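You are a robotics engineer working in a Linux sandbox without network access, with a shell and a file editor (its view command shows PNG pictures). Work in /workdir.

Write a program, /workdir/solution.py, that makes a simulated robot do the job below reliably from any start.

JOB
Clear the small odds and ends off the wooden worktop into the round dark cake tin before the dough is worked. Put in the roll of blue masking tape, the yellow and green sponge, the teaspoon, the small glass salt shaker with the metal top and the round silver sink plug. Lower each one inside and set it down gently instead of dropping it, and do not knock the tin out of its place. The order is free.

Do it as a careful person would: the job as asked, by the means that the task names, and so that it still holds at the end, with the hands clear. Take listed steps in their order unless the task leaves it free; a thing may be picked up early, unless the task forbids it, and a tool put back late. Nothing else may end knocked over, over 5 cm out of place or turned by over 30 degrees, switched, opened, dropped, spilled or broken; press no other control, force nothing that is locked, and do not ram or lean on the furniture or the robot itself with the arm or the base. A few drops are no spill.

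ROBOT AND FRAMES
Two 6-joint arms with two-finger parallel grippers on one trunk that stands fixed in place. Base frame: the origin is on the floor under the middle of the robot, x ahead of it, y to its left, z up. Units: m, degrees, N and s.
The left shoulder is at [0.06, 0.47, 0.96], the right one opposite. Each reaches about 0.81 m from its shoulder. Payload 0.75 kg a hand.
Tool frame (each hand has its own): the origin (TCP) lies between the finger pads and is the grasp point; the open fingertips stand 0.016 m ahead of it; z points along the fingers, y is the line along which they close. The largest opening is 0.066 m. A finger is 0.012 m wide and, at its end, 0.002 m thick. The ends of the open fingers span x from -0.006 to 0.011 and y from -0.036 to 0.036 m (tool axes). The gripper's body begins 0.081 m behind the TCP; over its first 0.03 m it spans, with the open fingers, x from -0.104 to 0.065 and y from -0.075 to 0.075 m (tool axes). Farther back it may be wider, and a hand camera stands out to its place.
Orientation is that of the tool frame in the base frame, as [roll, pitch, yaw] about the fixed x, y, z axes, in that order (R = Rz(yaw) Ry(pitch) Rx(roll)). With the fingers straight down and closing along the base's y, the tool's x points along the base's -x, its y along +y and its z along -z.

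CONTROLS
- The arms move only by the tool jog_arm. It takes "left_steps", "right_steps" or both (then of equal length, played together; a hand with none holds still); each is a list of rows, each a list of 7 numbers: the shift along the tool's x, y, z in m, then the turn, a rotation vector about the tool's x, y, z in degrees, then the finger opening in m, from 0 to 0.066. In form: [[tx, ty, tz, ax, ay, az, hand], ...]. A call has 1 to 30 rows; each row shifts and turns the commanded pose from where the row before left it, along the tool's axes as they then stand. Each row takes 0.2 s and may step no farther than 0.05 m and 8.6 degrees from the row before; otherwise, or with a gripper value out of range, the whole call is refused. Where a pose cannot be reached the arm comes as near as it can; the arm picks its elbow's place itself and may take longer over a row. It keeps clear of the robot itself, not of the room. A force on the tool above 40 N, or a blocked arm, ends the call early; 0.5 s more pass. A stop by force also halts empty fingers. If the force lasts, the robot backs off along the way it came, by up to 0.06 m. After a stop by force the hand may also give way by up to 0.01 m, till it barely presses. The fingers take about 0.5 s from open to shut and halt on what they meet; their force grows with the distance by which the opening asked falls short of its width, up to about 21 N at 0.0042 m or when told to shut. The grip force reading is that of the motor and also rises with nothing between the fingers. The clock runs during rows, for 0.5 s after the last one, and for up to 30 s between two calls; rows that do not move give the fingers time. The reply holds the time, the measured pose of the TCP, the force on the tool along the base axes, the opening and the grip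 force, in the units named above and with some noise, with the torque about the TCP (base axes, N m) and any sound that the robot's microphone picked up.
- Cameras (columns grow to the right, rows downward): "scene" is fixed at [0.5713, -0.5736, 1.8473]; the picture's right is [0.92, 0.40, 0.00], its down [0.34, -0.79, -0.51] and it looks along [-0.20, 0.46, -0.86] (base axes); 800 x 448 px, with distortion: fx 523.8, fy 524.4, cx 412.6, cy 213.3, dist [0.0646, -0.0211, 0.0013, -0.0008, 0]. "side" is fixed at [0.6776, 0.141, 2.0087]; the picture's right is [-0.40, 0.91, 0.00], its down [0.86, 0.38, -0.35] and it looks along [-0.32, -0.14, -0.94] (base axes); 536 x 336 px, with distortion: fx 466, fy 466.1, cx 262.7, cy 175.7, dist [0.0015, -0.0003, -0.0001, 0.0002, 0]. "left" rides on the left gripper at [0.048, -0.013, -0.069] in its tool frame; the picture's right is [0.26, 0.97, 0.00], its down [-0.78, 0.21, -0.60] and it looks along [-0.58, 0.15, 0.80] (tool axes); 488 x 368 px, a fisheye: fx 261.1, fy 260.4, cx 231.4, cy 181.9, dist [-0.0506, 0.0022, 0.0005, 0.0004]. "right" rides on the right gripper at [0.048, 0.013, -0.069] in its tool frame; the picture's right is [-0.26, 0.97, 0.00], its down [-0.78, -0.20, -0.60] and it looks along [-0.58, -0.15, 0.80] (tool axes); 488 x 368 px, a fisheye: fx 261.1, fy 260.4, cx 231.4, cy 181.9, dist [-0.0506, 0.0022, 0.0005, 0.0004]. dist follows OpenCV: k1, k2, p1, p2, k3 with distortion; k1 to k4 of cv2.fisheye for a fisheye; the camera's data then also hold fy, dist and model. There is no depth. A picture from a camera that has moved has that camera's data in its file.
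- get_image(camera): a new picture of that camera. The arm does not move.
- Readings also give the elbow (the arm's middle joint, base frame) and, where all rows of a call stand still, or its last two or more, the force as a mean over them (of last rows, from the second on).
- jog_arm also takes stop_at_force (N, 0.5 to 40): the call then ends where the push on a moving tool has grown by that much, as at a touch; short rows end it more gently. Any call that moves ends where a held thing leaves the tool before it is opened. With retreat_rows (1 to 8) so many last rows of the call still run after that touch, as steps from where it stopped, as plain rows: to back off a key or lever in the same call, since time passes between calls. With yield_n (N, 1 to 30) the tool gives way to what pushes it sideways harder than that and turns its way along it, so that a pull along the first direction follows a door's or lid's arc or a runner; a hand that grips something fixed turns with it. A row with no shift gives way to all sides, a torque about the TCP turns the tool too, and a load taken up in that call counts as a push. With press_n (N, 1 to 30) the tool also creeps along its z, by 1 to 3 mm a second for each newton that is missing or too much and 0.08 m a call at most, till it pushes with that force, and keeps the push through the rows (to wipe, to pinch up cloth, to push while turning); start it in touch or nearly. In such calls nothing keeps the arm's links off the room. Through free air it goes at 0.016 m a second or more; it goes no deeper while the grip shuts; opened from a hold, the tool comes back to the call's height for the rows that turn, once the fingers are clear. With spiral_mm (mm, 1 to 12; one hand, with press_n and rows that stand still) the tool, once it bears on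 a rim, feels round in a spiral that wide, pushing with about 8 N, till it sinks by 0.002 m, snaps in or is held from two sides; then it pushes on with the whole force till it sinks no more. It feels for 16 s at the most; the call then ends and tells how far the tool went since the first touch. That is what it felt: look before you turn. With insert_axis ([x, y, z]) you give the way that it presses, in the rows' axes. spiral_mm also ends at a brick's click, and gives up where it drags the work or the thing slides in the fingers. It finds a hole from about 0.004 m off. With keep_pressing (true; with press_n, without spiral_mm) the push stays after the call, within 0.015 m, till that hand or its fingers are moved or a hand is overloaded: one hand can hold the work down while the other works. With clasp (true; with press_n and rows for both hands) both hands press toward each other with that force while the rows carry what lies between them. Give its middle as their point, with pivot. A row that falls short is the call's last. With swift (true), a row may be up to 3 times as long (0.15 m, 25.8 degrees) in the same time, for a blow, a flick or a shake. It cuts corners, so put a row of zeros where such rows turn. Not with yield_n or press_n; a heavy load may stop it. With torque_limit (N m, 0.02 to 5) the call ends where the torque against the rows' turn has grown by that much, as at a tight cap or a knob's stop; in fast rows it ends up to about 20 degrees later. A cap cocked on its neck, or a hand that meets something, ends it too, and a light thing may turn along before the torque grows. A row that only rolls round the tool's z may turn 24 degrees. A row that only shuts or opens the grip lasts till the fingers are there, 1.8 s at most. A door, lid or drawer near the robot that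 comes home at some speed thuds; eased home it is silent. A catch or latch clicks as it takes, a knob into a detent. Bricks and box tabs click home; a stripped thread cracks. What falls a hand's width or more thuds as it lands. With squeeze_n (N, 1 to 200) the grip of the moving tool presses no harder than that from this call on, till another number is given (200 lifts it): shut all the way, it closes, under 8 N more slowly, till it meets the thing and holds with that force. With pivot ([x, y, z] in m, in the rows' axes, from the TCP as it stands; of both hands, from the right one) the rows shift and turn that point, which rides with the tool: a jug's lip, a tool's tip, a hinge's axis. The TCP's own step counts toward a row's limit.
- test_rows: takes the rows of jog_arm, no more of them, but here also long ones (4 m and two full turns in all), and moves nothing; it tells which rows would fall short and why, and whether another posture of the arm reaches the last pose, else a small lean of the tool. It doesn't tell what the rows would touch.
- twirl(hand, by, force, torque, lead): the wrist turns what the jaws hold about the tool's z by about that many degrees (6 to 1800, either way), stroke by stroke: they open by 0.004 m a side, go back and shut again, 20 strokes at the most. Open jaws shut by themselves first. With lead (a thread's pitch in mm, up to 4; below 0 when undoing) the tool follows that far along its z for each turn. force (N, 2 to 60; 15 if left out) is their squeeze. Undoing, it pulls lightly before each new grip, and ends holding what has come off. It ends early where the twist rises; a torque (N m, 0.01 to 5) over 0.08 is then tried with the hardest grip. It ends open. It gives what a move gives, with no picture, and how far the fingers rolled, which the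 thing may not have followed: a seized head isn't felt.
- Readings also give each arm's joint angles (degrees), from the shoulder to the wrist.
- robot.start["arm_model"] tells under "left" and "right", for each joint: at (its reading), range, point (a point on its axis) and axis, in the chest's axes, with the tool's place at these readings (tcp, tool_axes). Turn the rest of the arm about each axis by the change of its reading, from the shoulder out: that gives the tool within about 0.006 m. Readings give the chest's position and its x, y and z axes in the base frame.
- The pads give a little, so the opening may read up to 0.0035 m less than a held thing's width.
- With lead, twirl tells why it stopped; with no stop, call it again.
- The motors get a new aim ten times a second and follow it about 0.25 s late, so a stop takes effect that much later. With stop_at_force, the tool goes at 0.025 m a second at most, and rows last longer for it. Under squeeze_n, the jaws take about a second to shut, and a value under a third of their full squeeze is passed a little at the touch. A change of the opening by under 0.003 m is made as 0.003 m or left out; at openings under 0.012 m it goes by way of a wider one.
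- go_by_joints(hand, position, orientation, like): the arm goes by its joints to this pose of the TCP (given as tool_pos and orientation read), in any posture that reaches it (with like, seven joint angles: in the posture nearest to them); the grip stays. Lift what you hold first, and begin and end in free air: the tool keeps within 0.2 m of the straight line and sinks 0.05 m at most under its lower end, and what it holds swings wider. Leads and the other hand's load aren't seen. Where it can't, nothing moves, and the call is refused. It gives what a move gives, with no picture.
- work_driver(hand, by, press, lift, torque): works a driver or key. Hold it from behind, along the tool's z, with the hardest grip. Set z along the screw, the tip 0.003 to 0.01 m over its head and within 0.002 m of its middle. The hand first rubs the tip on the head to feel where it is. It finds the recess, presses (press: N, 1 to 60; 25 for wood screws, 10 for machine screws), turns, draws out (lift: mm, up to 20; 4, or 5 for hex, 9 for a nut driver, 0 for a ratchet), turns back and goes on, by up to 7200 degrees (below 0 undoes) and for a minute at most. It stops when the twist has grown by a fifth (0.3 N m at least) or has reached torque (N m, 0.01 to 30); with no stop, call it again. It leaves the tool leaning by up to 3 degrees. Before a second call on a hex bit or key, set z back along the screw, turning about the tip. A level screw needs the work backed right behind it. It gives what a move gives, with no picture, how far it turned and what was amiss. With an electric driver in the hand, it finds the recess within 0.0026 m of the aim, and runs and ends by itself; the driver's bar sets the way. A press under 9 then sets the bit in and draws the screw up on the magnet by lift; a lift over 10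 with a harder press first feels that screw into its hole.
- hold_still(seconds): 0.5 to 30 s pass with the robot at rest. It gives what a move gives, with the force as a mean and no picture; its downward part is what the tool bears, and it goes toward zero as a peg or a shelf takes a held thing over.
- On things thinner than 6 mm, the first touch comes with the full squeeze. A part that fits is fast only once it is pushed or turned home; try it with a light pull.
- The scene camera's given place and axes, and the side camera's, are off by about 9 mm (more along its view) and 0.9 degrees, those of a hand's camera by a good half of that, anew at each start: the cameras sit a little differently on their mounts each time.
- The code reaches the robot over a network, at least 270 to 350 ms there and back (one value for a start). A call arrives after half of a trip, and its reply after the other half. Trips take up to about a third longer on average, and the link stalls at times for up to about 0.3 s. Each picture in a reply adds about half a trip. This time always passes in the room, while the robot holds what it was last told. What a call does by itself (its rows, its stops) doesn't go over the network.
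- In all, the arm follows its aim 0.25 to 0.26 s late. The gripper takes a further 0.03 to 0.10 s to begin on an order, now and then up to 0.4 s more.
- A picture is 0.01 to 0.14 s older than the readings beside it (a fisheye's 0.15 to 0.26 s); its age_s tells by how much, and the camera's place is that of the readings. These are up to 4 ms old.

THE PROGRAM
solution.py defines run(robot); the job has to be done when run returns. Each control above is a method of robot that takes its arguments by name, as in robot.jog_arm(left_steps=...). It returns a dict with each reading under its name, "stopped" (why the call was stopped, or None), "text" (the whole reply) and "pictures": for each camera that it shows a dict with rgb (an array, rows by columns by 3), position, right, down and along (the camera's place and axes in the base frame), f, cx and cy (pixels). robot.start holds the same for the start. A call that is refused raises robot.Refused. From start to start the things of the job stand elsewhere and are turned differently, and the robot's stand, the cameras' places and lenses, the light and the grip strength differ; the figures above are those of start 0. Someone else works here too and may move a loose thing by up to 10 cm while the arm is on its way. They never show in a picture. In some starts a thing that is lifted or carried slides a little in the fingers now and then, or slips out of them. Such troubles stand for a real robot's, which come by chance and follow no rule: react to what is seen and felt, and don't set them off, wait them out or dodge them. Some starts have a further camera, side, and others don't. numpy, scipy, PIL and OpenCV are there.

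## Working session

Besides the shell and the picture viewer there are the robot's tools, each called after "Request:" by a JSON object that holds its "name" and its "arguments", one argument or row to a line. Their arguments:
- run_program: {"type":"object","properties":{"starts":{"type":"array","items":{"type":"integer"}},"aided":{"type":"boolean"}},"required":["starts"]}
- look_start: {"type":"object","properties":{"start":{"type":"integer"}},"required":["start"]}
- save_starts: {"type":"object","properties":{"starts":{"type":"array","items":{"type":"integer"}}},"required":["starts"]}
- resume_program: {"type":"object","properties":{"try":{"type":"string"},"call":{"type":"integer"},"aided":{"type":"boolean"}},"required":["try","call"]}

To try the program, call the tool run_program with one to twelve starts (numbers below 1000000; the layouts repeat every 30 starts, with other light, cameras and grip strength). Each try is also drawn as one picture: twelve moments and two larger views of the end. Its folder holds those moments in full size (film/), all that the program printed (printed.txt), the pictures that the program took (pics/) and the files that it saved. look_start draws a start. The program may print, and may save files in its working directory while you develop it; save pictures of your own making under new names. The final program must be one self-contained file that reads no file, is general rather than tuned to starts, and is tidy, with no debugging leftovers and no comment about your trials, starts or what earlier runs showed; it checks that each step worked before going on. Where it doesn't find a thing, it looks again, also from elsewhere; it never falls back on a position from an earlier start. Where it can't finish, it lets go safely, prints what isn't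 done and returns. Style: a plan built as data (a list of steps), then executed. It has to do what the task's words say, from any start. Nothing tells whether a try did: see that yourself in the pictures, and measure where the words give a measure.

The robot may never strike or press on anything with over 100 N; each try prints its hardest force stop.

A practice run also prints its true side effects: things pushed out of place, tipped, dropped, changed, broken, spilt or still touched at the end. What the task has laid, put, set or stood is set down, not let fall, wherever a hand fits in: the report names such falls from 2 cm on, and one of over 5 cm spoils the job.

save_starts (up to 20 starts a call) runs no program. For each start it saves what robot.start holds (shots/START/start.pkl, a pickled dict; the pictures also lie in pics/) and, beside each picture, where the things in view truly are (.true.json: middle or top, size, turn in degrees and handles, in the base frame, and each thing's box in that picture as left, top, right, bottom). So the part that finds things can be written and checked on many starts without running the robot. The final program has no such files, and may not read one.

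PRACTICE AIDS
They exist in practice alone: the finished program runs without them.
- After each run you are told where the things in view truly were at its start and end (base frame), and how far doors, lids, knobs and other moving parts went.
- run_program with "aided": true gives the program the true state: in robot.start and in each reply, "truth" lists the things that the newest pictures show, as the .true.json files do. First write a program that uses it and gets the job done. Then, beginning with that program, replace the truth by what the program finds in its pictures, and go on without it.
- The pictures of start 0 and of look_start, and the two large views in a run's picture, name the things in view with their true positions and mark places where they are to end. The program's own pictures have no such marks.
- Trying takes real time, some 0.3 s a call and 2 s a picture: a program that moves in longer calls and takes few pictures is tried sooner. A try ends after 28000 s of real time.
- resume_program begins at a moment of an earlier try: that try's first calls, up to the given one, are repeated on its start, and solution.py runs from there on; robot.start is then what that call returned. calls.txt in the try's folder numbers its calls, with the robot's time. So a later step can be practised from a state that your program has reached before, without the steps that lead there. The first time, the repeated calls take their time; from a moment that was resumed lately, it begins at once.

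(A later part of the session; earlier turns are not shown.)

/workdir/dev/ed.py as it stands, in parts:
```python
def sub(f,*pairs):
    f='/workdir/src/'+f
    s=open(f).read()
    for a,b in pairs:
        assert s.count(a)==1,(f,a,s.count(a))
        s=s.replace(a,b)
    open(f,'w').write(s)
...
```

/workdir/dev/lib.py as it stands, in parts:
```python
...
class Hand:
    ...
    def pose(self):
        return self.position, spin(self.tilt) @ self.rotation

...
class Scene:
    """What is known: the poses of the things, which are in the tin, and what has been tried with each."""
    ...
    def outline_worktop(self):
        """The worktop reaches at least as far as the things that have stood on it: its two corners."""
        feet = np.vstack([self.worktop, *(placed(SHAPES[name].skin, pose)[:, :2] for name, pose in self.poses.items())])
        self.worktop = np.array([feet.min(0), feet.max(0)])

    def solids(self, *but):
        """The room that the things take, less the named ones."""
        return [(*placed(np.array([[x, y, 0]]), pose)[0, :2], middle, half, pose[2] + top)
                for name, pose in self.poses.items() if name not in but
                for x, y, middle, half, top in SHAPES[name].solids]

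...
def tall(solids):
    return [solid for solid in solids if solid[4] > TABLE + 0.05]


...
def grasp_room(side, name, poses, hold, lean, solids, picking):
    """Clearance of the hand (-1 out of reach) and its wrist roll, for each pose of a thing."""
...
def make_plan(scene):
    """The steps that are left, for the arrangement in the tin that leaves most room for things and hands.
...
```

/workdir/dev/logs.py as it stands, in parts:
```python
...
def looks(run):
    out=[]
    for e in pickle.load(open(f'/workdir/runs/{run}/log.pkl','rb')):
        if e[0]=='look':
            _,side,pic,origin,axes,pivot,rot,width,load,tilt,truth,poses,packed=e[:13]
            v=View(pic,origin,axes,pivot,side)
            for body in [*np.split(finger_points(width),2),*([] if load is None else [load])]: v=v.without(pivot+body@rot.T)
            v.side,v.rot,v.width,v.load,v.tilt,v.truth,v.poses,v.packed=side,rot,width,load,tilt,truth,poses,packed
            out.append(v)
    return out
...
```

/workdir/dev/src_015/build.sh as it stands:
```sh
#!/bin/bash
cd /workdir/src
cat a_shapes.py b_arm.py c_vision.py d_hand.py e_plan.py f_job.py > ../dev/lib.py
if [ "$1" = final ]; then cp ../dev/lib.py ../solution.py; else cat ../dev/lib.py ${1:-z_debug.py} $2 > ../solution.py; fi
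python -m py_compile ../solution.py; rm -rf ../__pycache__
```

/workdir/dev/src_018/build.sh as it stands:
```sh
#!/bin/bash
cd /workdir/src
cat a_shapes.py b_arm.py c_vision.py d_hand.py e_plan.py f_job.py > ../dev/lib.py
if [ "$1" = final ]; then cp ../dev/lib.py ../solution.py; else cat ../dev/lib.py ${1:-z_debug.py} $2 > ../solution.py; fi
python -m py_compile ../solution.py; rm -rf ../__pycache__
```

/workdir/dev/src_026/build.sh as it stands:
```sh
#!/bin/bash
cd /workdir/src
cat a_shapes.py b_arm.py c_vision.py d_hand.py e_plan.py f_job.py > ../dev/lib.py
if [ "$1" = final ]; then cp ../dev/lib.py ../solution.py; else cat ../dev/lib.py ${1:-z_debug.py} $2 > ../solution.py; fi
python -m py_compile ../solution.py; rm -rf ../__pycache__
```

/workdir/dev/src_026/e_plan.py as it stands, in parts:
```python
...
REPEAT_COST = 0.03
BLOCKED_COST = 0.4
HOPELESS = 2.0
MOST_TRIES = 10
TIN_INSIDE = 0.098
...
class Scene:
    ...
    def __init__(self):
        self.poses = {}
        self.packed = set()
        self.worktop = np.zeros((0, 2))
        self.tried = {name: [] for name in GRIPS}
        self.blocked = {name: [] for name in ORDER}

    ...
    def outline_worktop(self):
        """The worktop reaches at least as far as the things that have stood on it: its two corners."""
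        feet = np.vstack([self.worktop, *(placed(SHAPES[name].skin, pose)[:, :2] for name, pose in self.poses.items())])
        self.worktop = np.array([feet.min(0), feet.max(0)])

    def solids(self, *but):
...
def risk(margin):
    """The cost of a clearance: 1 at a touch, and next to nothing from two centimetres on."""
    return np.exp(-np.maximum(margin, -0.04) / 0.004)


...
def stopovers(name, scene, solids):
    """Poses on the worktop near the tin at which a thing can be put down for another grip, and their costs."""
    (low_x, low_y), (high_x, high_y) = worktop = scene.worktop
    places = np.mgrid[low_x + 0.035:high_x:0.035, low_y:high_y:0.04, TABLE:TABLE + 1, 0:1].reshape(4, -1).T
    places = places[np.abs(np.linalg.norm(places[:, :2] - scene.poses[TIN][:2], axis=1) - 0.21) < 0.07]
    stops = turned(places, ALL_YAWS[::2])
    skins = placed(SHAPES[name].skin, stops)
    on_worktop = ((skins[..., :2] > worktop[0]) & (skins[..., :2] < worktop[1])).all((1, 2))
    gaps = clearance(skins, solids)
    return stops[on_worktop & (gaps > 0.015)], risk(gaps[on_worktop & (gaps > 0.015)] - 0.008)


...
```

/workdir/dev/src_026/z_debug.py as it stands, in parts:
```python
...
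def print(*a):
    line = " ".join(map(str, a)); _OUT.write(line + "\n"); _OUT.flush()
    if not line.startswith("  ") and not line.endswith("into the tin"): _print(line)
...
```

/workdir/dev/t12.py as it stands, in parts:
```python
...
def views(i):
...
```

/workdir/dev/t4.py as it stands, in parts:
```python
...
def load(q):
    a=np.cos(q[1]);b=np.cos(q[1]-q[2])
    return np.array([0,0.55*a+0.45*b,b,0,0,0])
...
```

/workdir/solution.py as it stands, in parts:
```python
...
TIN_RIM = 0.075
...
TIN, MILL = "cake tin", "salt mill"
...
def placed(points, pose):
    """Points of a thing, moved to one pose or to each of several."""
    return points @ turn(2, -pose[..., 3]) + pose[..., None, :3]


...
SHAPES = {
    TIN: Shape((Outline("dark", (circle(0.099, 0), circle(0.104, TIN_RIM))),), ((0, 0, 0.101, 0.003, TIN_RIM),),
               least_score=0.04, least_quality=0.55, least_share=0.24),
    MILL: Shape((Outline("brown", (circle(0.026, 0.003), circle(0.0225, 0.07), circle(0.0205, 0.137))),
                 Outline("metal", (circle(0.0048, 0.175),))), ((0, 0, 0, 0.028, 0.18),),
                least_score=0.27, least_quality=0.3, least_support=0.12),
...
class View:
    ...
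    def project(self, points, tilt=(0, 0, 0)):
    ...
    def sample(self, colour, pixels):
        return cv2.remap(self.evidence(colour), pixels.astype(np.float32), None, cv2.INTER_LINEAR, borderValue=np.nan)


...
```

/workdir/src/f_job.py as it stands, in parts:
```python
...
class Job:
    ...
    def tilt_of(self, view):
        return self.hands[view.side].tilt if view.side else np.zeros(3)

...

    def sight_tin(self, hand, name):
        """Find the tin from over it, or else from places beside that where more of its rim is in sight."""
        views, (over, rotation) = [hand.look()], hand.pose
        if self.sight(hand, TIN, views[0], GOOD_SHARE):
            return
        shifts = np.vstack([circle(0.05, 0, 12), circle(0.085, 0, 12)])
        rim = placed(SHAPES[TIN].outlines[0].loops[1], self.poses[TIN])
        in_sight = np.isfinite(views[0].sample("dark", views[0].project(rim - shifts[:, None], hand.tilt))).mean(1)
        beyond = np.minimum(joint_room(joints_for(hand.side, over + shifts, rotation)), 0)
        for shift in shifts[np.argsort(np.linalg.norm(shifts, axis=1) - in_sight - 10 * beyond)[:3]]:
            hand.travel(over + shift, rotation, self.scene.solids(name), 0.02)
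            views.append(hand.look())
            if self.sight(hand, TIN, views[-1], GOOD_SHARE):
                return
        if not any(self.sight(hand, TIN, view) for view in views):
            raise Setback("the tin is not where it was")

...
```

View /workdir/v/h1.png

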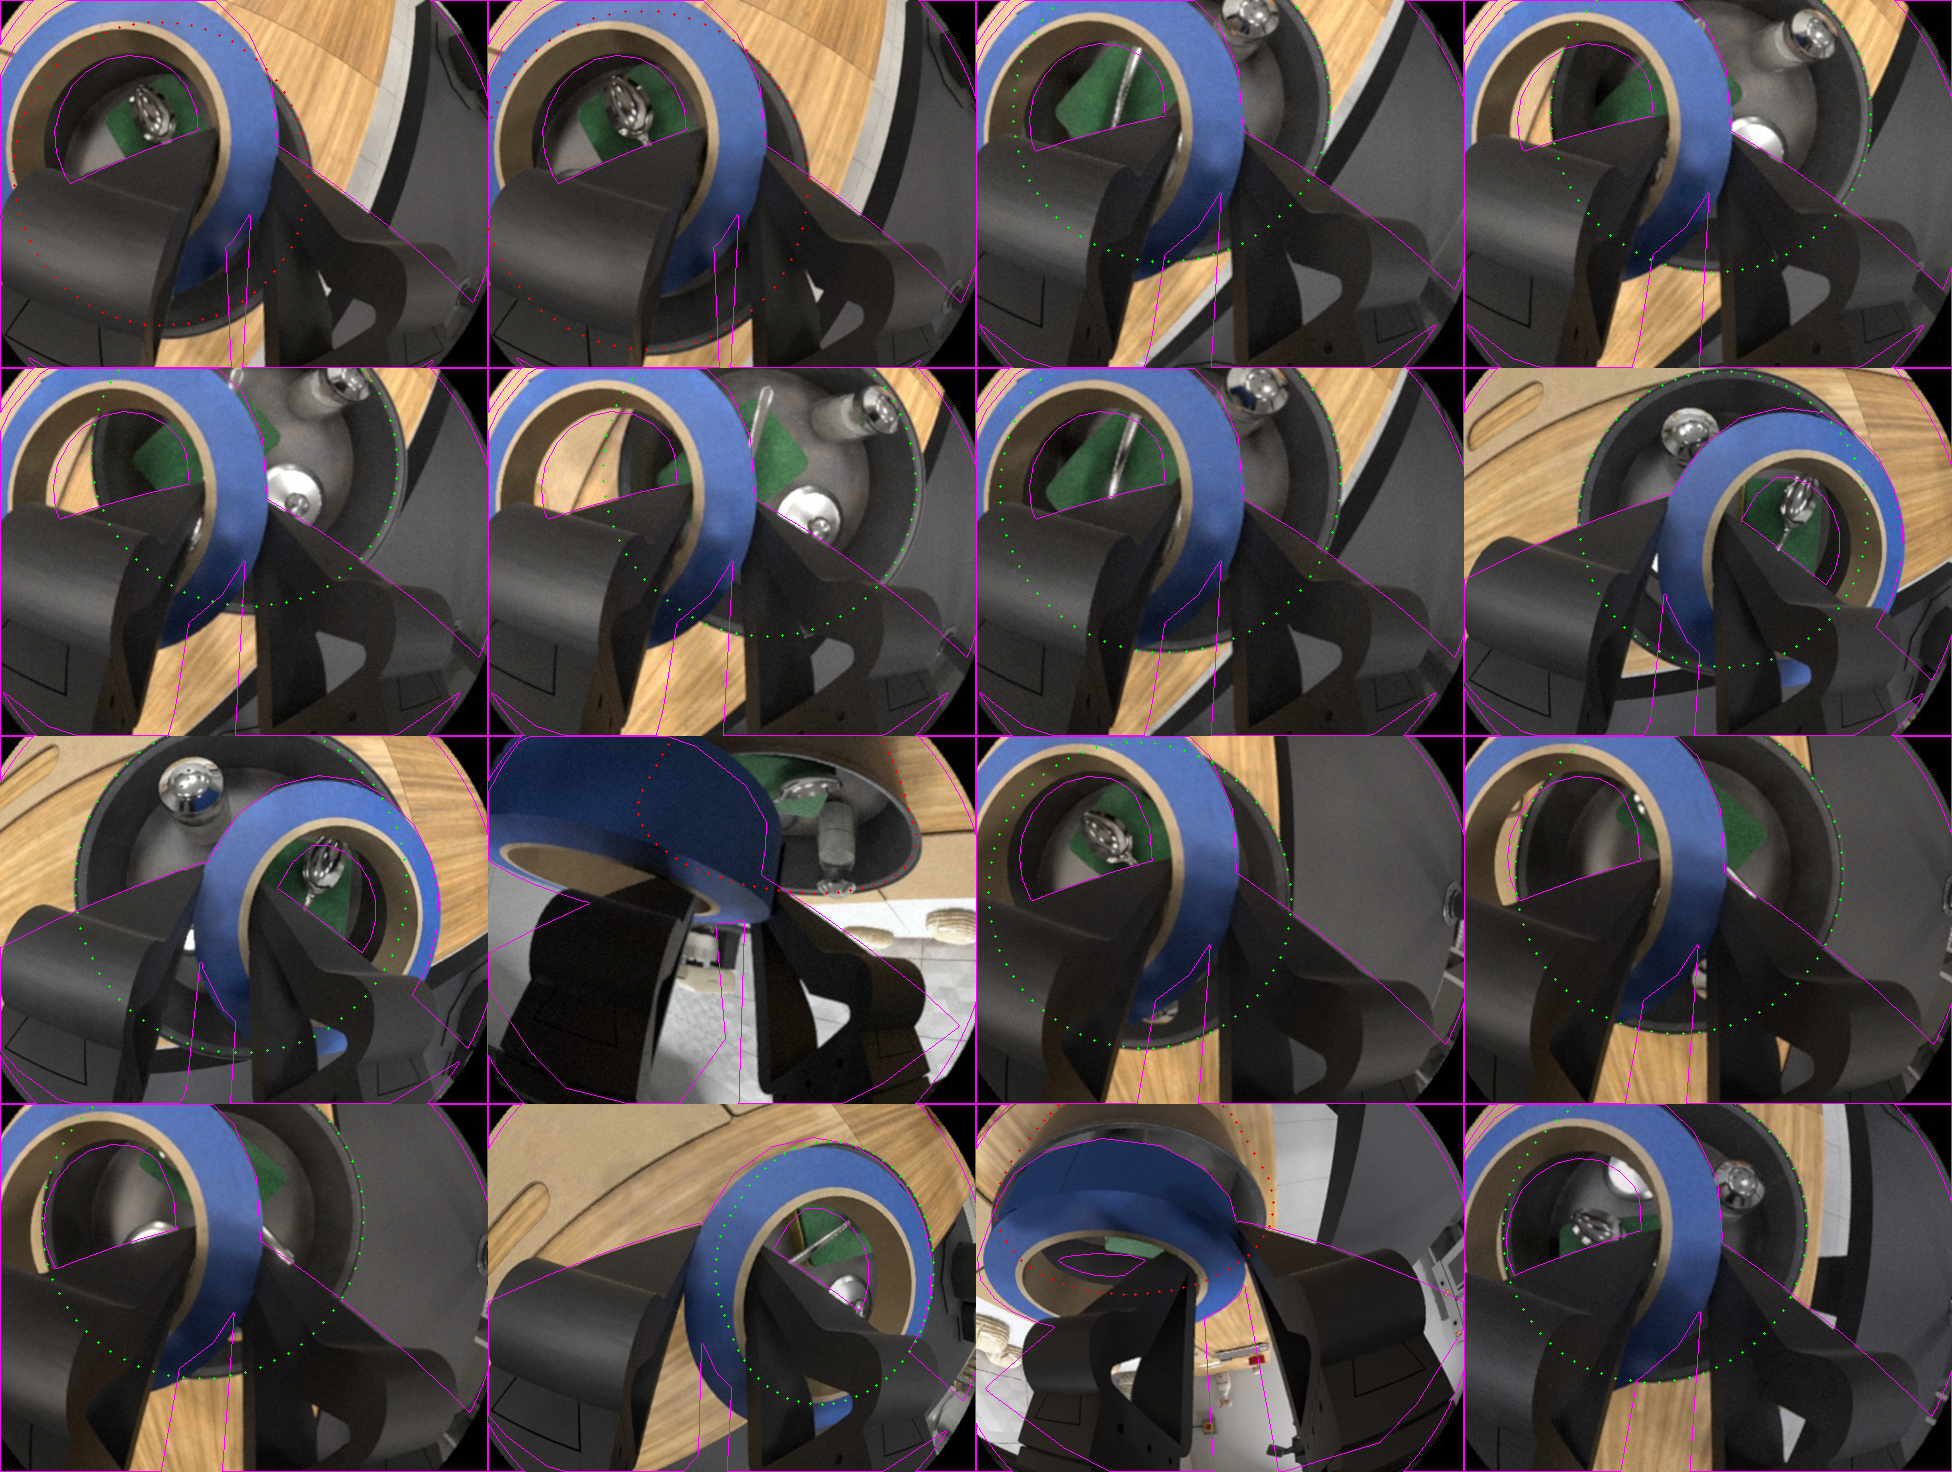

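```bash
cd /workdir/src; PYTHONPATH=../dev python3 - <<'E'
from ed import *
sub('f_job.py',('''        rim = placed(SHAPES[TIN].outlines[0].loops[1], self.poses[TIN])
        in_sight = np.isfinite(views[0].sample("dark", views[0].project(rim - shifts[:, None], hand.tilt))).mean(1)
''','''        in_sight = self.rim_in_sight(views[0], shifts)
'''),('''    def sight_tin(self, hand, name):
''','''    def rim_in_sight(self, view, shifts):
        """The share of the tin's rim that would show against the worktop after each of some shifts of the camera."""
        rim = placed(SHAPES[TIN].outlines[0].loops[1], self.poses[TIN])
        shown = np.isfinite(view.sample("dark", view.project(rim - shifts[:, None], self.tilt_of(view))))
        rays = rim - shifts[:, None] - view.origin
        behind = rim - rays * TIN_RIM / rays[..., 2:]
        return (shown & (behind[..., 0] > self.scene.worktop[0, 0])).mean(1)

    def sight_tin(self, hand, name):
'''))
sub('e_plan.py',('''        self.worktop = np.zeros((0, 2))
''','''        self.worktop = None
'''),('''        """The worktop reaches at least as far as the things that have stood on it: its two corners."""
        feet = np.vstack([self.worktop, *(placed(SHAPES[name].skin, pose)[:, :2] for name, pose in self.poses.items())])
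        self.worktop = np.array([feet.min(0), feet.max(0)])
''','''        """The worktop reaches at least as far as the things that are first seen on it: its two corners."""
        if self.worktop is None:
            feet = np.vstack([placed(SHAPES[name].skin, pose)[:, :2] for name, pose in self.poses.items()])
            self.worktop = np.array([feet.min(0), feet.max(0)])
'''),('''    """Poses on the worktop near the tin at which a thing can be put down for another grip, and their costs."""
''','''    """Poses on the worktop near the tin at which a thing can be put down for another grip, and their costs.

    These grow toward other things and toward the front edge.
    """
'''),('''    return stops[on_worktop & (gaps > 0.015)], risk(gaps[on_worktop & (gaps > 0.015)] - 0.008)
''','''    costs = risk(gaps - 0.008) + EDGE_COST * np.exp((low_x - skins[..., 0].min(1)) / 0.022)
    return stops[on_worktop & (gaps > 0.015)], costs[on_worktop & (gaps > 0.015)]
'''),('''BLOCKED_COST = 0.4
''','''BLOCKED_COST = 0.4
EDGE_COST = 0.25
'''))
E
./build.sh; cd ..; cp dev/final_026.py solution.py; ls shots | tr '\n' ' '; ls shots/0 shots/0/pics; python3 -c "
import json;d=json.load(open([f for f in __import__('glob').glob('shots/0/pics/*scene.true.json')][0]));print(str(d)[:900])"; grep -l "make_plan" dev/*.py
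```

```text
0 1 10 11 12 13 14 15 16 17 18 19 2 20 21 22 23 24 25 26 27 28 29 3 4 5 6 7 8 9 shots/0:
pics
start.pkl

shots/0/pics:
000_left.json
000_left.png
000_left.true.json
000_right.json
000_right.png
000_right.true.json
000_scene.json
000_scene.png
000_scene.true.json
000_side.json
000_side.png
000_side.true.json
{'time_s': 0.0, 'things': [{'name': 'masking tape', 'centre': [0.379, 0.399, 0.912], 'size': [0.112, 0.112, 0.025], 'yaw': -143.0, 'tilt': 0, 'foot_top_z': [0.9, 0.925], 'box': [477, 34, 524, 75]}, {'name': 'cake tin', 'centre': [0.483, 0.01, 0.937], 'size': [0.21, 0.207, 0.075], 'yaw': -90.0, 'tilt': 0, 'foot_top_z': [0.9, 0.975], 'box': [437, 133, 542, 236]}, {'name': 'sponge', 'centre': [0.483, -0.344, 0.916], 'corners': [[0.524, -0.379, 0.903], [0.5, -0.293, 0.917], [0.442, -0.309, 0.903], [0.466, -0.395, 0.903]], 'top_z': 0.932, 'box': [397, 315, 440, 376]}, {'name': 'teaspoon', 'centre': [0.527, 0.19, 0.907], 'size': [0.14, 0.029, 0.014], 'yaw': 39.0, 'tilt': 0, 'foot_top_z': [0.9, 0.914], 'handles': [[0.512, 0.178, 0.907]], 'box': [515, 127, 562, 142]}, {'name': 'salt shaker', 'centre': [0.38, 0.205, 0.944], 'size': [0.042, 0.042, 0.088], 'yaw': -164.0, 'tilt': 0, 'foot_top_z': [0
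dev/final_026.py
dev/g3.py
dev/lib.py
dev/lib_old.py
dev/t15.py
dev/u7.py
dev/u8.py
```

```bash
cd /workdir; cat > dev/h2.py <<'E'
import sys,glob,json,importlib,numpy as np
sys.path.insert(0,'/workdir/dev')
M=importlib.import_module(sys.argv[1])
for s in range(30):
    T={}
    for f in glob.glob(f'shots/{s}/pics/*.true.json'):
        for t in json.load(open(f))['things']: T[t['name']]=t
    sc=M.Scene()
    for n in (M.TIN,M.MILL,*M.ORDER):
        if n not in T: continue
        t=T[n]; c=np.array(t['centre'])
        if n==M.SPONGE:
            k=np.array(t['corners']);d=k[1]-k[0];d2=k[2]-k[1];d=d if np.hypot(*d[:2])>np.hypot(*d2[:2]) else d2;yaw=np.arctan2(d[1],d[0])
        else: yaw=np.radians(t['yaw'])
        p=np.r_[c[:2],.9,yaw]
        if n==M.SPOON: p[:2]+=.012*np.array([np.cos(yaw),np.sin(yaw)])
        sc.poses[n]=p
    sc.outline_worktop()
    P=M.make_plan(sc); o=[]
    for i,st in enumerate(P):
        if st.tin is None:
            nx=P[i+1]
            r=lambda x,pose,pick:M.grasp_room(x.side,x.name,pose[None],x.hold,x.lean,M.tall(sc.solids(*M.ORDER)),pick)[0][0]*1e3
            o.append(f"{st.name[-6:]} edge{(M.placed(M.SHAPES[st.name].skin,st.goal)[:,0].min()-sc.worktop[0,0])*1e3:.0f} {st.side[0]}{np.degrees(st.lean):.0f}>{nx.side[0]}{np.degrees(nx.lean):.0f} r{r(nx,nx.source,True):.0f}/{r(nx,nx.goal,False):.0f}")
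    print(s,len({x.name for x in P if x.tin is not None}),' | '.join(o))
E
(python3 dev/h2.py final_026 > /tmp/o1 &  python3 dev/h2.py lib > /tmp/o2; wait); paste -d'\n' /tmp/o1 /tmp/o2 | awk 'NF>2 || $2!=5'
```

```text
0 5 plug edge1 r-10>l45 r35/17 | aspoon edge132 l-10>l-30 r42/23
0 5 plug edge36 r-10>l50 r9/12 | aspoon edge132 l-10>l-30 r42/23
3 5 shaker edge15 l-10>r-30 r28/19
10 5 aspoon edge20 l-15>r25 r26/24 | shaker edge15 l-10>r-30 r40/19
10 5 aspoon edge174 l-15>l-40 r20/14 | shaker edge84 l-10>r-35 r20/18
14 5 aspoon edge104 l10>l-40 r20/6
14 5 aspoon edge104 l10>l-40 r20/6
18 5 shaker edge15 l-10>r-20 r30/20
18 5 shaker edge84 l-20>r20 r20/20
26 5 aspoon edge20 l-15>r20 r25/27
26 5 aspoon edge27 l15>r15 r20/30
27 5 plug edge1 r-10>l45 r23/17
27 5 plug edge1 r-10>l45 r23/17
29 5 plug edge2 r-10>l25 r14/25
```

```bash
cd /workdir/src; sed -i 's/^EDGE_COST = 0.25/EDGE_COST = 0.15/' e_plan.py; ./build.sh; cd ..; python3 dev/h2.py lib > /tmp/o2; paste -d'\n' /tmp/o1 /tmp/o2 | awk 'NF>2 || $2!=5'; sed -i 's/\*(\[\] if load is None else \[load\])/*([] if load is None else load if load.ndim==3 else [load])/' dev/logs.py
```

```text
0 5 plug edge1 r-10>l45 r35/17 | aspoon edge132 l-10>l-30 r42/23
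0 5 plug edge1 r-10>l45 r35/17 | aspoon edge132 l-10>l-30 r42/23
3 5 shaker edge15 l-10>r-30 r28/19
10 5 aspoon edge20 l-15>r25 r26/24 | shaker edge15 l-10>r-30 r40/19
10 5 aspoon edge174 l-15>l-40 r20/14 | shaker edge50 l-10>r-30 r22/19
14 5 aspoon edge104 l10>l-40 r20/6
14 5 aspoon edge104 l10>l-40 r20/6
18 5 shaker edge15 l-10>r-20 r30/20
18 5 shaker edge84 l-20>r20 r20/20
26 5 aspoon edge20 l-15>r20 r25/27
26 5 aspoon edge27 l15>r15 r20/30
27 5 plug edge1 r-10>l45 r23/17
27 5 plug edge1 r-10>l45 r23/17
29 5 plug edge2 r-10>l25 r14/25
```

Request:
{"name": "run_program", "arguments": {
  "starts": [125,134,63,70,78,56,59],
  "aided": true
}}

```text
start 125: the program ran to its end; ended at 538 s after 206 calls; force stops 0; side effects: none; picture: runs/029_start125/film.png
truly, at the start (base frame, m): masking tape middle [0.494, 0.385, 0.912], turned -173.0 degrees; cake tin middle [0.401, 0.009, 0.937], turned 175.0 degrees; sponge middle [0.498, -0.2, 0.916]; teaspoon middle [0.508, 0.249, 0.907], turned -22.0 degrees; salt shaker middle [0.407, 0.16, 0.944], turned 87.0 degrees; plug middle [0.383, -0.183, 0.913], turned -106.0 degrees; salt mill middle [0.5, -0.48, 0.99], turned -90.0 degrees
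truly, at the end (base frame, m): masking tape middle [0.412, 0.014, 0.947], turned 154.0 degrees; cake tin middle [0.401, 0.009, 0.937], turned 175.0 degrees; sponge middle [0.433, 0.032, 0.92]; teaspoon middle [0.42, 0.025, 0.938], turned -39.0 degrees; salt shaker middle [0.374, -0.05, 0.948], turned 72.0 degrees; plug middle [0.35, 0.021, 0.917], turned -75.0 degrees; salt mill middle [0.5, -0.48, 0.99], turned -90.0 degrees; kitchen scale tare button middle [0.359, 0.805, 0.919], slid to -0.0 (shut 0.0, open 0.002)
truly, parts that move: kitchen scale tare button slides from 0 (shut) to 2 (open) mm: -0 at the start, -0 to -0 on the way, -0 at the end; top tool unit drawer slides from 0 (shut) to 475 (open) mm: 0 at the start, 0 to 0 on the way, 0 at the end; second tool unit drawer slides from 0 (shut) to 475 (open) mm: 0 at the start, 0 to 0 on the way, 0 at the end
Setback: the salt shaker is not where it was
Setback: the salt shaker is not where it was
All five things are in the tin.
cpu 220 robot 535.8

start 134: the program ran to its end; ended at 638 s after 229 calls; force stops 0; side effects: none; picture: runs/029_start134/film.png
truly, at the start (base frame, m): masking tape middle [0.399, 0.407, 0.912], turned 13.0 degrees; cake tin middle [0.455, -0.106, 0.937], turned -2.0 degrees; sponge middle [0.54, -0.29, 0.916]; teaspoon middle [0.504, 0.157, 0.907], turned -171.0 degrees; salt shaker middle [0.384, 0.107, 0.944], turned 2.0 degrees; plug middle [0.45, -0.335, 0.913], turned 67.0 degrees; salt mill middle [0.5, -0.53, 0.99], turned -90.0 degrees
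truly, at the end (base frame, m): masking tape middle [0.447, -0.075, 0.95], turned -28.0 degrees; cake tin middle [0.453, -0.105, 0.937], turned -2.0 degrees; sponge middle [0.472, -0.073, 0.92]; teaspoon middle [0.46, -0.073, 0.94], turned -47.0 degrees; salt shaker middle [0.456, -0.169, 0.948], turned 45.0 degrees; plug middle [0.402, -0.118, 0.917], turned 92.0 degrees; salt mill middle [0.5, -0.53, 0.99], turned -90.0 degrees; kitchen scale middle [0.445, 0.81, 0.909], turned -90.0 degrees
truly, parts that move: kitchen scale tare button slides from 0 (shut) to 2 (open) mm: -0 at the start, -0 to -0 on the way, -0 at the end; top tool unit drawer slides from 0 (shut) to 475 (open) mm: 0 at the start, 0 to 0 on the way, 0 at the end; right pantry cupboard door turns from 0 (shut) to 108 (open) degrees: 0 at the start, 0 to 0 on the way, 0 at the end; second tool unit drawer slides from 0 (shut) to 475 (open) mm: 0 at the start, 0 to 0 on the way, 0 at the end
teaspoon: left hand, to a handier place
   !! 365s stopped in row 5 (right hand): the held thing left the tool; the commanded pose is now the []
Setback: the load has left the right hand
All five things are in the tin.
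cpu 184 robot 637.9

start 63: the program ran to its end; ended at 522 s after 198 calls; force stops 0; side effects: none; picture: runs/029_start63/film.png
truly, at the start (base frame, m): masking tape middle [0.445, 0.349, 0.912], turned -164.0 degrees; cake tin middle [0.413, -0.088, 0.937], turned -93.0 degrees; sponge middle [0.427, -0.355, 0.916]; teaspoon middle [0.447, 0.149, 0.907], turned -122.0 degrees; salt shaker middle [0.302, 0.212, 0.944], turned -122.0 degrees; plug middle [0.322, -0.355, 0.913], turned 146.0 degrees
truly, at the end (base frame, m): masking tape middle [0.392, -0.119, 0.953], turned 117.0 degrees; cake tin middle [0.413, -0.088, 0.937], turned -93.0 degrees; sponge middle [0.394, -0.123, 0.92]; teaspoon middle [0.39, -0.111, 0.939], turned -43.0 degrees; salt shaker middle [0.406, -0.029, 0.948], turned -137.0 degrees; plug middle [0.466, -0.077, 0.917], turned 175.0 degrees; salt mill middle [0.45, -0.53, 0.99], turned -90.0 degrees; kitchen scale tare button middle [0.309, 0.755, 0.919], slid to -0.0 (shut 0.0, open 0.002); kitchen scale middle [0.395, 0.81, 0.909], turned -90.0 degrees
truly, parts that move: kitchen scale tare button slides from 0 (shut) to 2 (open) mm: -0 at the start, -0 to -0 on the way, -0 at the end; right pantry cupboard door turns from 0 (shut) to 108 (open) degrees: 0 at the start, 0 to 0 on the way, 0 at the end
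masking tape: left hand, to a handier place
All five things are in the tin.
cpu 148 robot 521.9

start 70: the program ran to its end; ended at 785 s after 292 calls; force stops 0; side effects: none; picture: runs/029_start70/film.png
truly, at the start (base frame, m): masking tape middle [0.377, 0.376, 0.912], turned -140.0 degrees; cake tin middle [0.433, -0.09, 0.937], turned -90.0 degrees; sponge middle [0.43, -0.284, 0.916]; teaspoon middle [0.407, 0.043, 0.907], turned 179.0 degrees; salt shaker middle [0.311, 0.238, 0.944], turned -21.0 degrees; plug middle [0.305, -0.402, 0.913], turned 68.0 degrees; kitchen scale tare button middle [0.309, 0.705, 0.919], slid to -0.0 (shut 0.0, open 0.002); kitchen scale middle [0.395, 0.76, 0.909], turned -90.0 degrees
truly, at the end (base frame, m): masking tape middle [0.429, -0.121, 0.949], turned -59.0 degrees; cake tin middle [0.437, -0.104, 0.937], turned -89.0 degrees; sponge middle [0.405, -0.128, 0.92]; teaspoon middle [0.419, -0.13, 0.94], turned 130.0 degrees; salt shaker middle [0.46, -0.043, 0.948], turned -66.0 degrees; plug middle [0.49, -0.112, 0.917], turned 85.0 degrees; salt mill middle [0.45, -0.58, 0.99], turned -90.0 degrees; kitchen scale tare button middle [0.309, 0.705, 0.919], slid to -0.0 (shut 0.0, open 0.002); kitchen scale middle [0.395, 0.76, 0.909], turned -90.0 degrees
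truly, parts that move: kitchen scale tare button slides from 0 (shut) to 2 (open) mm: -0 at the start, -0 to -0 on the way, -0 at the end; right pantry cupboard door turns from 0 (shut) to 108 (open) degrees: 0 at the start, 0 to 0 on the way, 0 at the end; left pantry cupboard door turns from 0 (shut) to 108 (open) degrees: 0 at the start, 0 to 0 on the way, 0 at the end
teaspoon: right hand, to a handier place
teaspoon: left hand, to a handier place
salt shaker: left hand, to a handier place
masking tape: left hand, to a handier place
All five things are in the tin.
cpu 216 robot 785.0

start 78: the program ran to its end; ended at 700 s after 265 calls; force stops 0; side effects: none; picture: runs/029_start78/film.png
truly, at the start (base frame, m): masking tape middle [0.447, 0.325, 0.912], turned 11.0 degrees; cake tin middle [0.39, -0.139, 0.937], turned 69.0 degrees; sponge middle [0.465, -0.352, 0.916]; teaspoon middle [0.417, 0.054, 0.907], turned 5.0 degrees; salt shaker middle [0.339, 0.254, 0.944], turned 163.0 degrees; plug middle [0.365, -0.463, 0.913], turned -147.0 degrees; kitchen scale tare button middle [0.309, 0.705, 0.919], slid to -0.0 (shut 0.0, open 0.002); kitchen scale middle [0.395, 0.76, 0.909], turned -90.0 degrees
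truly, at the end (base frame, m): masking tape middle [0.367, -0.14, 0.951], turned -33.0 degrees; cake tin middle [0.39, -0.139, 0.937], turned 69.0 degrees; sponge middle [0.354, -0.129, 0.92]; teaspoon middle [0.361, -0.146, 0.937], turned 86.0 degrees; salt shaker middle [0.45, -0.117, 0.948], turned 136.0 degrees; plug middle [0.423, -0.182, 0.917], turned -117.0 degrees; salt mill middle [0.45, -0.58, 0.99], turned -90.0 degrees; kitchen scale tare button middle [0.309, 0.705, 0.919], slid to -0.0 (shut 0.0, open 0.002); kitchen scale middle [0.395, 0.76, 0.909], turned -90.0 degrees
truly, parts that move: kitchen scale tare button slides from 0 (shut) to 2 (open) mm: -0 at the start, -0 to -0 on the way, -0 at the end; right pantry cupboard door turns from 0 (shut) to 108 (open) degrees: 0 at the start, 0 to 0 on the way, 0 at the end; left pantry cupboard door turns from 0 (shut) to 108 (open) degrees: 0 at the start, 0 to 0 on the way, 0 at the end; top tool unit drawer slides from 0 (shut) to 475 (open) mm: 0 at the start, 0 to 0 on the way, 0 at the end; second tool unit drawer slides from 0 (shut) to 475 (open) mm: 0 at the start, 0 to 0 on the way, 0 at the end
teaspoon: left hand, to a handier place
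salt shaker: left hand, to a handier place
   !! 493s stopped in row 5 (left hand): the held thing left the tool; the commanded pose is now the  []
Setback: the load has left the left hand
All five things are in the tin.
cpu 201 robot 699.9

start 56: the program ran to its end; ended at 798 s after 275 calls; force stops 0; side effects: none; picture: runs/029_start56/film.png
truly, at the start (base frame, m): masking tape middle [0.389, 0.314, 0.912], turned 146.0 degrees; cake tin middle [0.38, -0.142, 0.937], turned -97.0 degrees; sponge middle [0.452, -0.482, 0.916]; teaspoon middle [0.459, 0.067, 0.907], turned -87.0 degrees; salt shaker middle [0.385, 0.166, 0.944], turned 88.0 degrees; plug middle [0.478, -0.361, 0.913], turned -142.0 degrees; kitchen scale tare button middle [0.309, 0.705, 0.919], slid to -0.0 (shut 0.0, open 0.002); kitchen scale middle [0.395, 0.76, 0.909], turned -90.0 degrees
truly, at the end (base frame, m): masking tape middle [0.343, -0.139, 0.947], turned 91.0 degrees; cake tin middle [0.38, -0.141, 0.937], turned -98.0 degrees; sponge middle [0.341, -0.159, 0.92]; teaspoon middle [0.42, 0.082, 0.907], turned -119.0 degrees; salt shaker middle [0.442, -0.153, 0.948], turned 14.0 degrees; plug middle [0.389, -0.088, 0.917], turned -111.0 degrees; salt mill middle [0.45, -0.58, 0.99], turned -90.0 degrees; kitchen scale tare button middle [0.309, 0.705, 0.919], slid to -0.0 (shut 0.0, open 0.002); kitchen scale middle [0.395, 0.76, 0.909], turned -90.0 degrees
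truly, parts that move: kitchen scale tare button slides from 0 (shut) to 2 (open) mm: -0 at the start, -0 to -0 on the way, -0 at the end; top tool unit drawer slides from 0 (shut) to 475 (open) mm: 0 at the start, 0 to 0 on the way, 0 at the end; left pantry cupboard door turns from 0 (shut) to 108 (open) degrees: 0 at the start, 0 to 0 on the way, 0 at the end; right pantry cupboard door turns from 0 (shut) to 108 (open) degrees: 0 at the start, 0 to 0 on the way, 0 at the end; second tool unit drawer slides from 0 (shut) to 475 (open) mm: 0 at the start, 0 to 0 on the way, 0 at the end
teaspoon: left hand, to a handier place
teaspoon: left hand, to a handier place
teaspoon: left hand, to a handier place
teaspoon: left hand, to a handier place
Not done: teaspoon
cpu 335 robot 797.7

start 59: the program ran to its end; ended at 952 s after 349 calls; force stops 0; side effects: none; picture: runs/029_start59/film.png
truly, at the start (base frame, m): masking tape middle [0.438, 0.499, 0.912], turned 49.0 degrees; cake tin middle [0.373, 0.058, 0.937], turned 77.0 degrees; sponge middle [0.391, -0.34, 0.916]; teaspoon middle [0.471, 0.254, 0.907], turned 161.0 degrees; salt shaker middle [0.376, 0.363, 0.944], turned -79.0 degrees; plug middle [0.346, -0.234, 0.913], turned 58.0 degrees; salt mill middle [0.45, -0.48, 0.99], turned -90.0 degrees
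truly, at the end (base frame, m): masking tape middle [0.37, 0.088, 0.951], turned -11.0 degrees; cake tin middle [0.372, 0.058, 0.937], turned 77.0 degrees; sponge middle [0.374, 0.093, 0.92]; teaspoon middle [0.367, 0.083, 0.937], turned 27.0 degrees; salt shaker middle [0.388, -0.005, 0.948], turned -65.0 degrees; plug middle [0.315, 0.038, 0.917], turned -30.0 degrees; salt mill middle [0.45, -0.48, 0.99], turned -90.0 degrees; kitchen scale tare button middle [0.309, 0.805, 0.919], slid to -0.0 (shut 0.0, open 0.002); kitchen scale middle [0.395, 0.86, 0.909], turned -90.0 degrees
truly, parts that move: kitchen scale tare button slides from 0 (shut) to 2 (open) mm: -0 at the start, -0 to -0 on the way, -0 at the end; top tool unit drawer slides from 0 (shut) to 475 (open) mm: 0 at the start, 0 to 0 on the way, 0 at the end; right pantry cupboard door turns from 0 (shut) to 108 (open) degrees: 0 at the start, 0 to 0 on the way, 0 at the end
plug: right hand, to a handier place
plug: right hand, to a handier place
plug: right hand, to a handier place
plug: right hand, to a handier place
plug: right hand, to a handier place
   !! 692s  ['left hand out of reach, approached as far as the arm can: row 13 (row 13: joint 6 at its
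Setback: the left hand ended 26 mm short (held up)
All five things are in the tin.
cpu 268 robot 952.2
```

```bash
cd /workdir; grep -v "^      \[" runs/029_start56/full.txt | grep -v -E "^   (held|placed|measure)|lowered" | cut -c1-190 | sed -n 18,100p
```

```text
   step lean 0 hold [0.033, 0.019, 0.02, 0.785, 0.0] room 36/19 from [0.463, -0.488, 0.9, 1.199] to [0.348, -0.16, 0.906, 5.76]
sponge: right hand, into the tin
   sight True sponge [1 2] z0.0 [-2.1  1.  -0.4] q1.00
   nb t mill [12 -2] z0.0
   refine True sponge [1 2] z0.4 [-2.   1.  -0.4] q0.96
   nb t mill [12 -2] z0.0
   sight True ke tin [-7  3] z0.4 [-2.1  0.8 -0.4] q0.28
   sight True ke tin [-6  3] z0.3 [-2.1  0.6 -0.4] q0.34
   step lean -10 hold [-0.012, 0.0, 0.01, 3.142, 0.0] room 19/23 from [0.453, 0.054, 0.9, 4.78] to [0.305, 0.07, 0.9, 4.712]
teaspoon: left hand, to a handier place
   sight True aspoon [-5  0] z0.2 [ 2.7  1.8 -0.5] q0.92
   nb ke tin [-6  2] z0.3 | shaker [-7  0] z3.6
   refine True aspoon [-1  0] z1.7 [ 2.7 -0.1 -0.5] q0.81
   nb ke tin [-6  2] z0.3 | shaker [-3 -2] z3.4
   step lean 20 hold [-0.012, 0.0, 0.01, 3.142, 0.0] room 24/27 from [0.305, 0.07, 0.9, 4.712] to [0.344, -0.159, 0.935, 4.974]
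teaspoon: right hand, into the tin
   sight True aspoon [-4  3] z1.4 [-2.3  0.8 -0.4] q0.68
   nb ke tin [-6  2] z0.3 | shaker [-6  3] z2.6
   refine False aspoon [-4  3] z1.4 [-2.3  0.8 -0.4] q0.40
   step lean 20 hold [-0.012, 0.0, 0.01, 3.142, 0.0] room 23/27 from [0.3, 0.074, 0.901, 4.677] to [0.344, -0.159, 0.935, 4.974]
teaspoon: right hand, into the tin
   sight True aspoon [-5  2] z2.0 [-2.3  1.  -0.4] q0.79
   nb ke tin [-6  2] z0.3 | shaker [-7  2] z2.1
   refine False aspoon [-5  2] z2.0 [-2.3  1.  -0.4] q0.39
   step lean 20 hold [-0.012, 0.0, 0.01, 3.142, 0.0] room 24/27 from [0.3, 0.073, 0.902, 4.678] to [0.344, -0.159, 0.935, 4.974]
teaspoon: right hand, into the tin
   sight True aspoon [-5  3] z0.8 [-2.4  1.1 -0.4] q0.77
   nb ke tin [-6  2] z0.3 | shaker [-6  3] z1.6
   refine False aspoon [-5  3] z0.8 [-2.4  1.1 -0.4] q0.42
   step lean -5 hold [-0.012, 0.0, 0.01, 0.0, 0.0] room 38/1 from [0.3, 0.074, 0.901, 4.676] to [0.41, 0.07, 0.9, 4.189]
teaspoon: left hand, to a handier place
   sight True aspoon [-5 -3] z-0.1 [ 2.8  0.1 -0.5] q0.84
   nb ke tin [1 5] z0.4 | shaker [-5 -2] z0.7
   refine True aspoon [-4 -3] z-1.3 [ 2.4 -0.2 -0.5] q0.53
   nb ke tin [1 1] z-1.2 | shaker [-5 -2] z0.7
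   step lean 30 hold [-0.012, 0.0, 0.01, 3.142, 0.0] room 17/17 from [0.41, 0.07, 0.9, 4.189] to [0.351, -0.16, 0.934, 4.974]
teaspoon: right hand, into the tin
   sight True aspoon [-2  1] z-0.6 [-2.4  1.2 -0.4] q0.74
   nb ke tin [1 1] z-1.2 | shaker [-5 -2] z0.7
   refine False aspoon [-2  1] z-0.6 [-2.4  1.2 -0.4] q0.30
   step lean 30 hold [-0.012, 0.0, 0.01, 3.142, 0.0] room 17/17 from [0.411, 0.071, 0.899, 4.203] to [0.351, -0.16, 0.934, 4.974]
teaspoon: right hand, into the tin
   sight True aspoon [-2  1] z-0.8 [-2.5  1.4 -0.4] q0.78
   nb ke tin [1 1] z-1.2 | shaker [-5 -2] z0.7
   refine False aspoon [-2  1] z-0.8 [-2.5  1.4 -0.4] q0.31
   step lean 30 hold [-0.012, 0.0, 0.01, 3.142, 0.0] room 17/17 from [0.411, 0.072, 0.899, 4.203] to [0.351, -0.16, 0.934, 4.974]
teaspoon: right hand, into the tin
   sight True aspoon [-2  1] z-0.6 [-2.6  1.6 -0.4] q0.76
   nb ke tin [1 1] z-1.2 | shaker [-5 -2] z0.7
   refine False aspoon [-2  1] z-0.6 [-2.6  1.6 -0.4] q0.33
   step lean -5 hold [-0.012, 0.0, 0.01, 0.0, 0.0] room 18/1 from [0.411, 0.072, 0.899, 4.203] to [0.41, 0.07, 0.9, 4.189]
teaspoon: left hand, to a handier place
   sight True aspoon [-3 -3] z0.8 [ 2.4 -0.  -0.5] q0.82
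   nb ke tin [1 1] z-1.2 | shaker [-5 -3] z1.0
   refine True aspoon [-3 -3] z-0.2 [ 2.6  0.4 -0.5] q0.60
   nb ke tin [ 0 -3] z-1.4 | shaker [-5 -3] z1.8
   step lean 5 hold [-0.012, 0.0, 0.01, 3.142, 0.0] room 18/3 from [0.41, 0.07, 0.9, 4.189] to [0.41, 0.07, 0.9, 4.189]
teaspoon: left hand, to a handier place
   sight True aspoon [-3  0] z-0.9 [ 2.8  0.5 -0.5] q0.82
   nb ke tin [ 0 -3] z-1.4 | shaker [-5 -3] z1.8
   refine True aspoon [-2 -1] z-0.4 [ 2.4  0.1 -0.5] q0.69
   nb ke tin [ 0 -3] z-1.4 | shaker [-5 -3] z1.8
   step lean 50 hold [0.0, 0.0, 0.069, 0.0, 0.0] room 14/18 from [0.38, 0.163, 0.902, 1.047] to [0.44, -0.154, 0.903, 6.021]
salt shaker: right hand, into the tin
   sight True shaker [-4 -4] z1.7 [-2.3  1.4 -0.4] q0.69
   nb shaker [-4 -4] z1.7
   refine True shaker [ 1 -4] z6.2 [-1.5 -0.5 -0.9] q0.44
   nb shaker [ 1 -4] z6.2
   refine True shaker [ 1 -4] z7.6 [-1.  -0.7 -1.2] q0.48
   nb shaker [ 1 -4] z7.6
   sight False ke tin [ 0 -3] z-1.4 [-1.  -0.7 -1.2] q0.00
   sight True ke tin [-6 -4] z-6.1 [-0.7 -1.3 -1.2] q0.25
   sight False ke tin [-6 -4] z-6.1 [-0.7 -1.3 -1.2] q0.00
   step lean -40 hold [0.0, -0.047, 0.016, 0.0, 0.0] room 25/11 from [0.383, 0.315, 0.9, 3.142] to [0.344, -0.155, 0.935, 2.356]
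masking tape: left hand, into the tin
   sight True g tape [-2 -1] z-0.8 [ 2.7  0.1 -0.5] q1.00
   nb 
   refine True g tape [-3 -1] z-1.6 [ 2.7  1.  -0.5] q0.97
   nb 
   sight True ke tin [-7  0] z-0.0 [ 2.7  1.  -0.5] q0.39
   sight True ke tin [-7  1] z-0.2 [ 2.6  0.9 -0.5] q0.41
   survey ke tin [-4 11] z0.0 | t mill [25  7] z0.0 | g tape [ 3 -1] z41.0 | sponge [-2 11] z6.3 | plug [-3  8] z4.0 | shaker [-6 13] z4.0 | - | aspoon [-9  2] z0.0 
Not done: teaspoon
```

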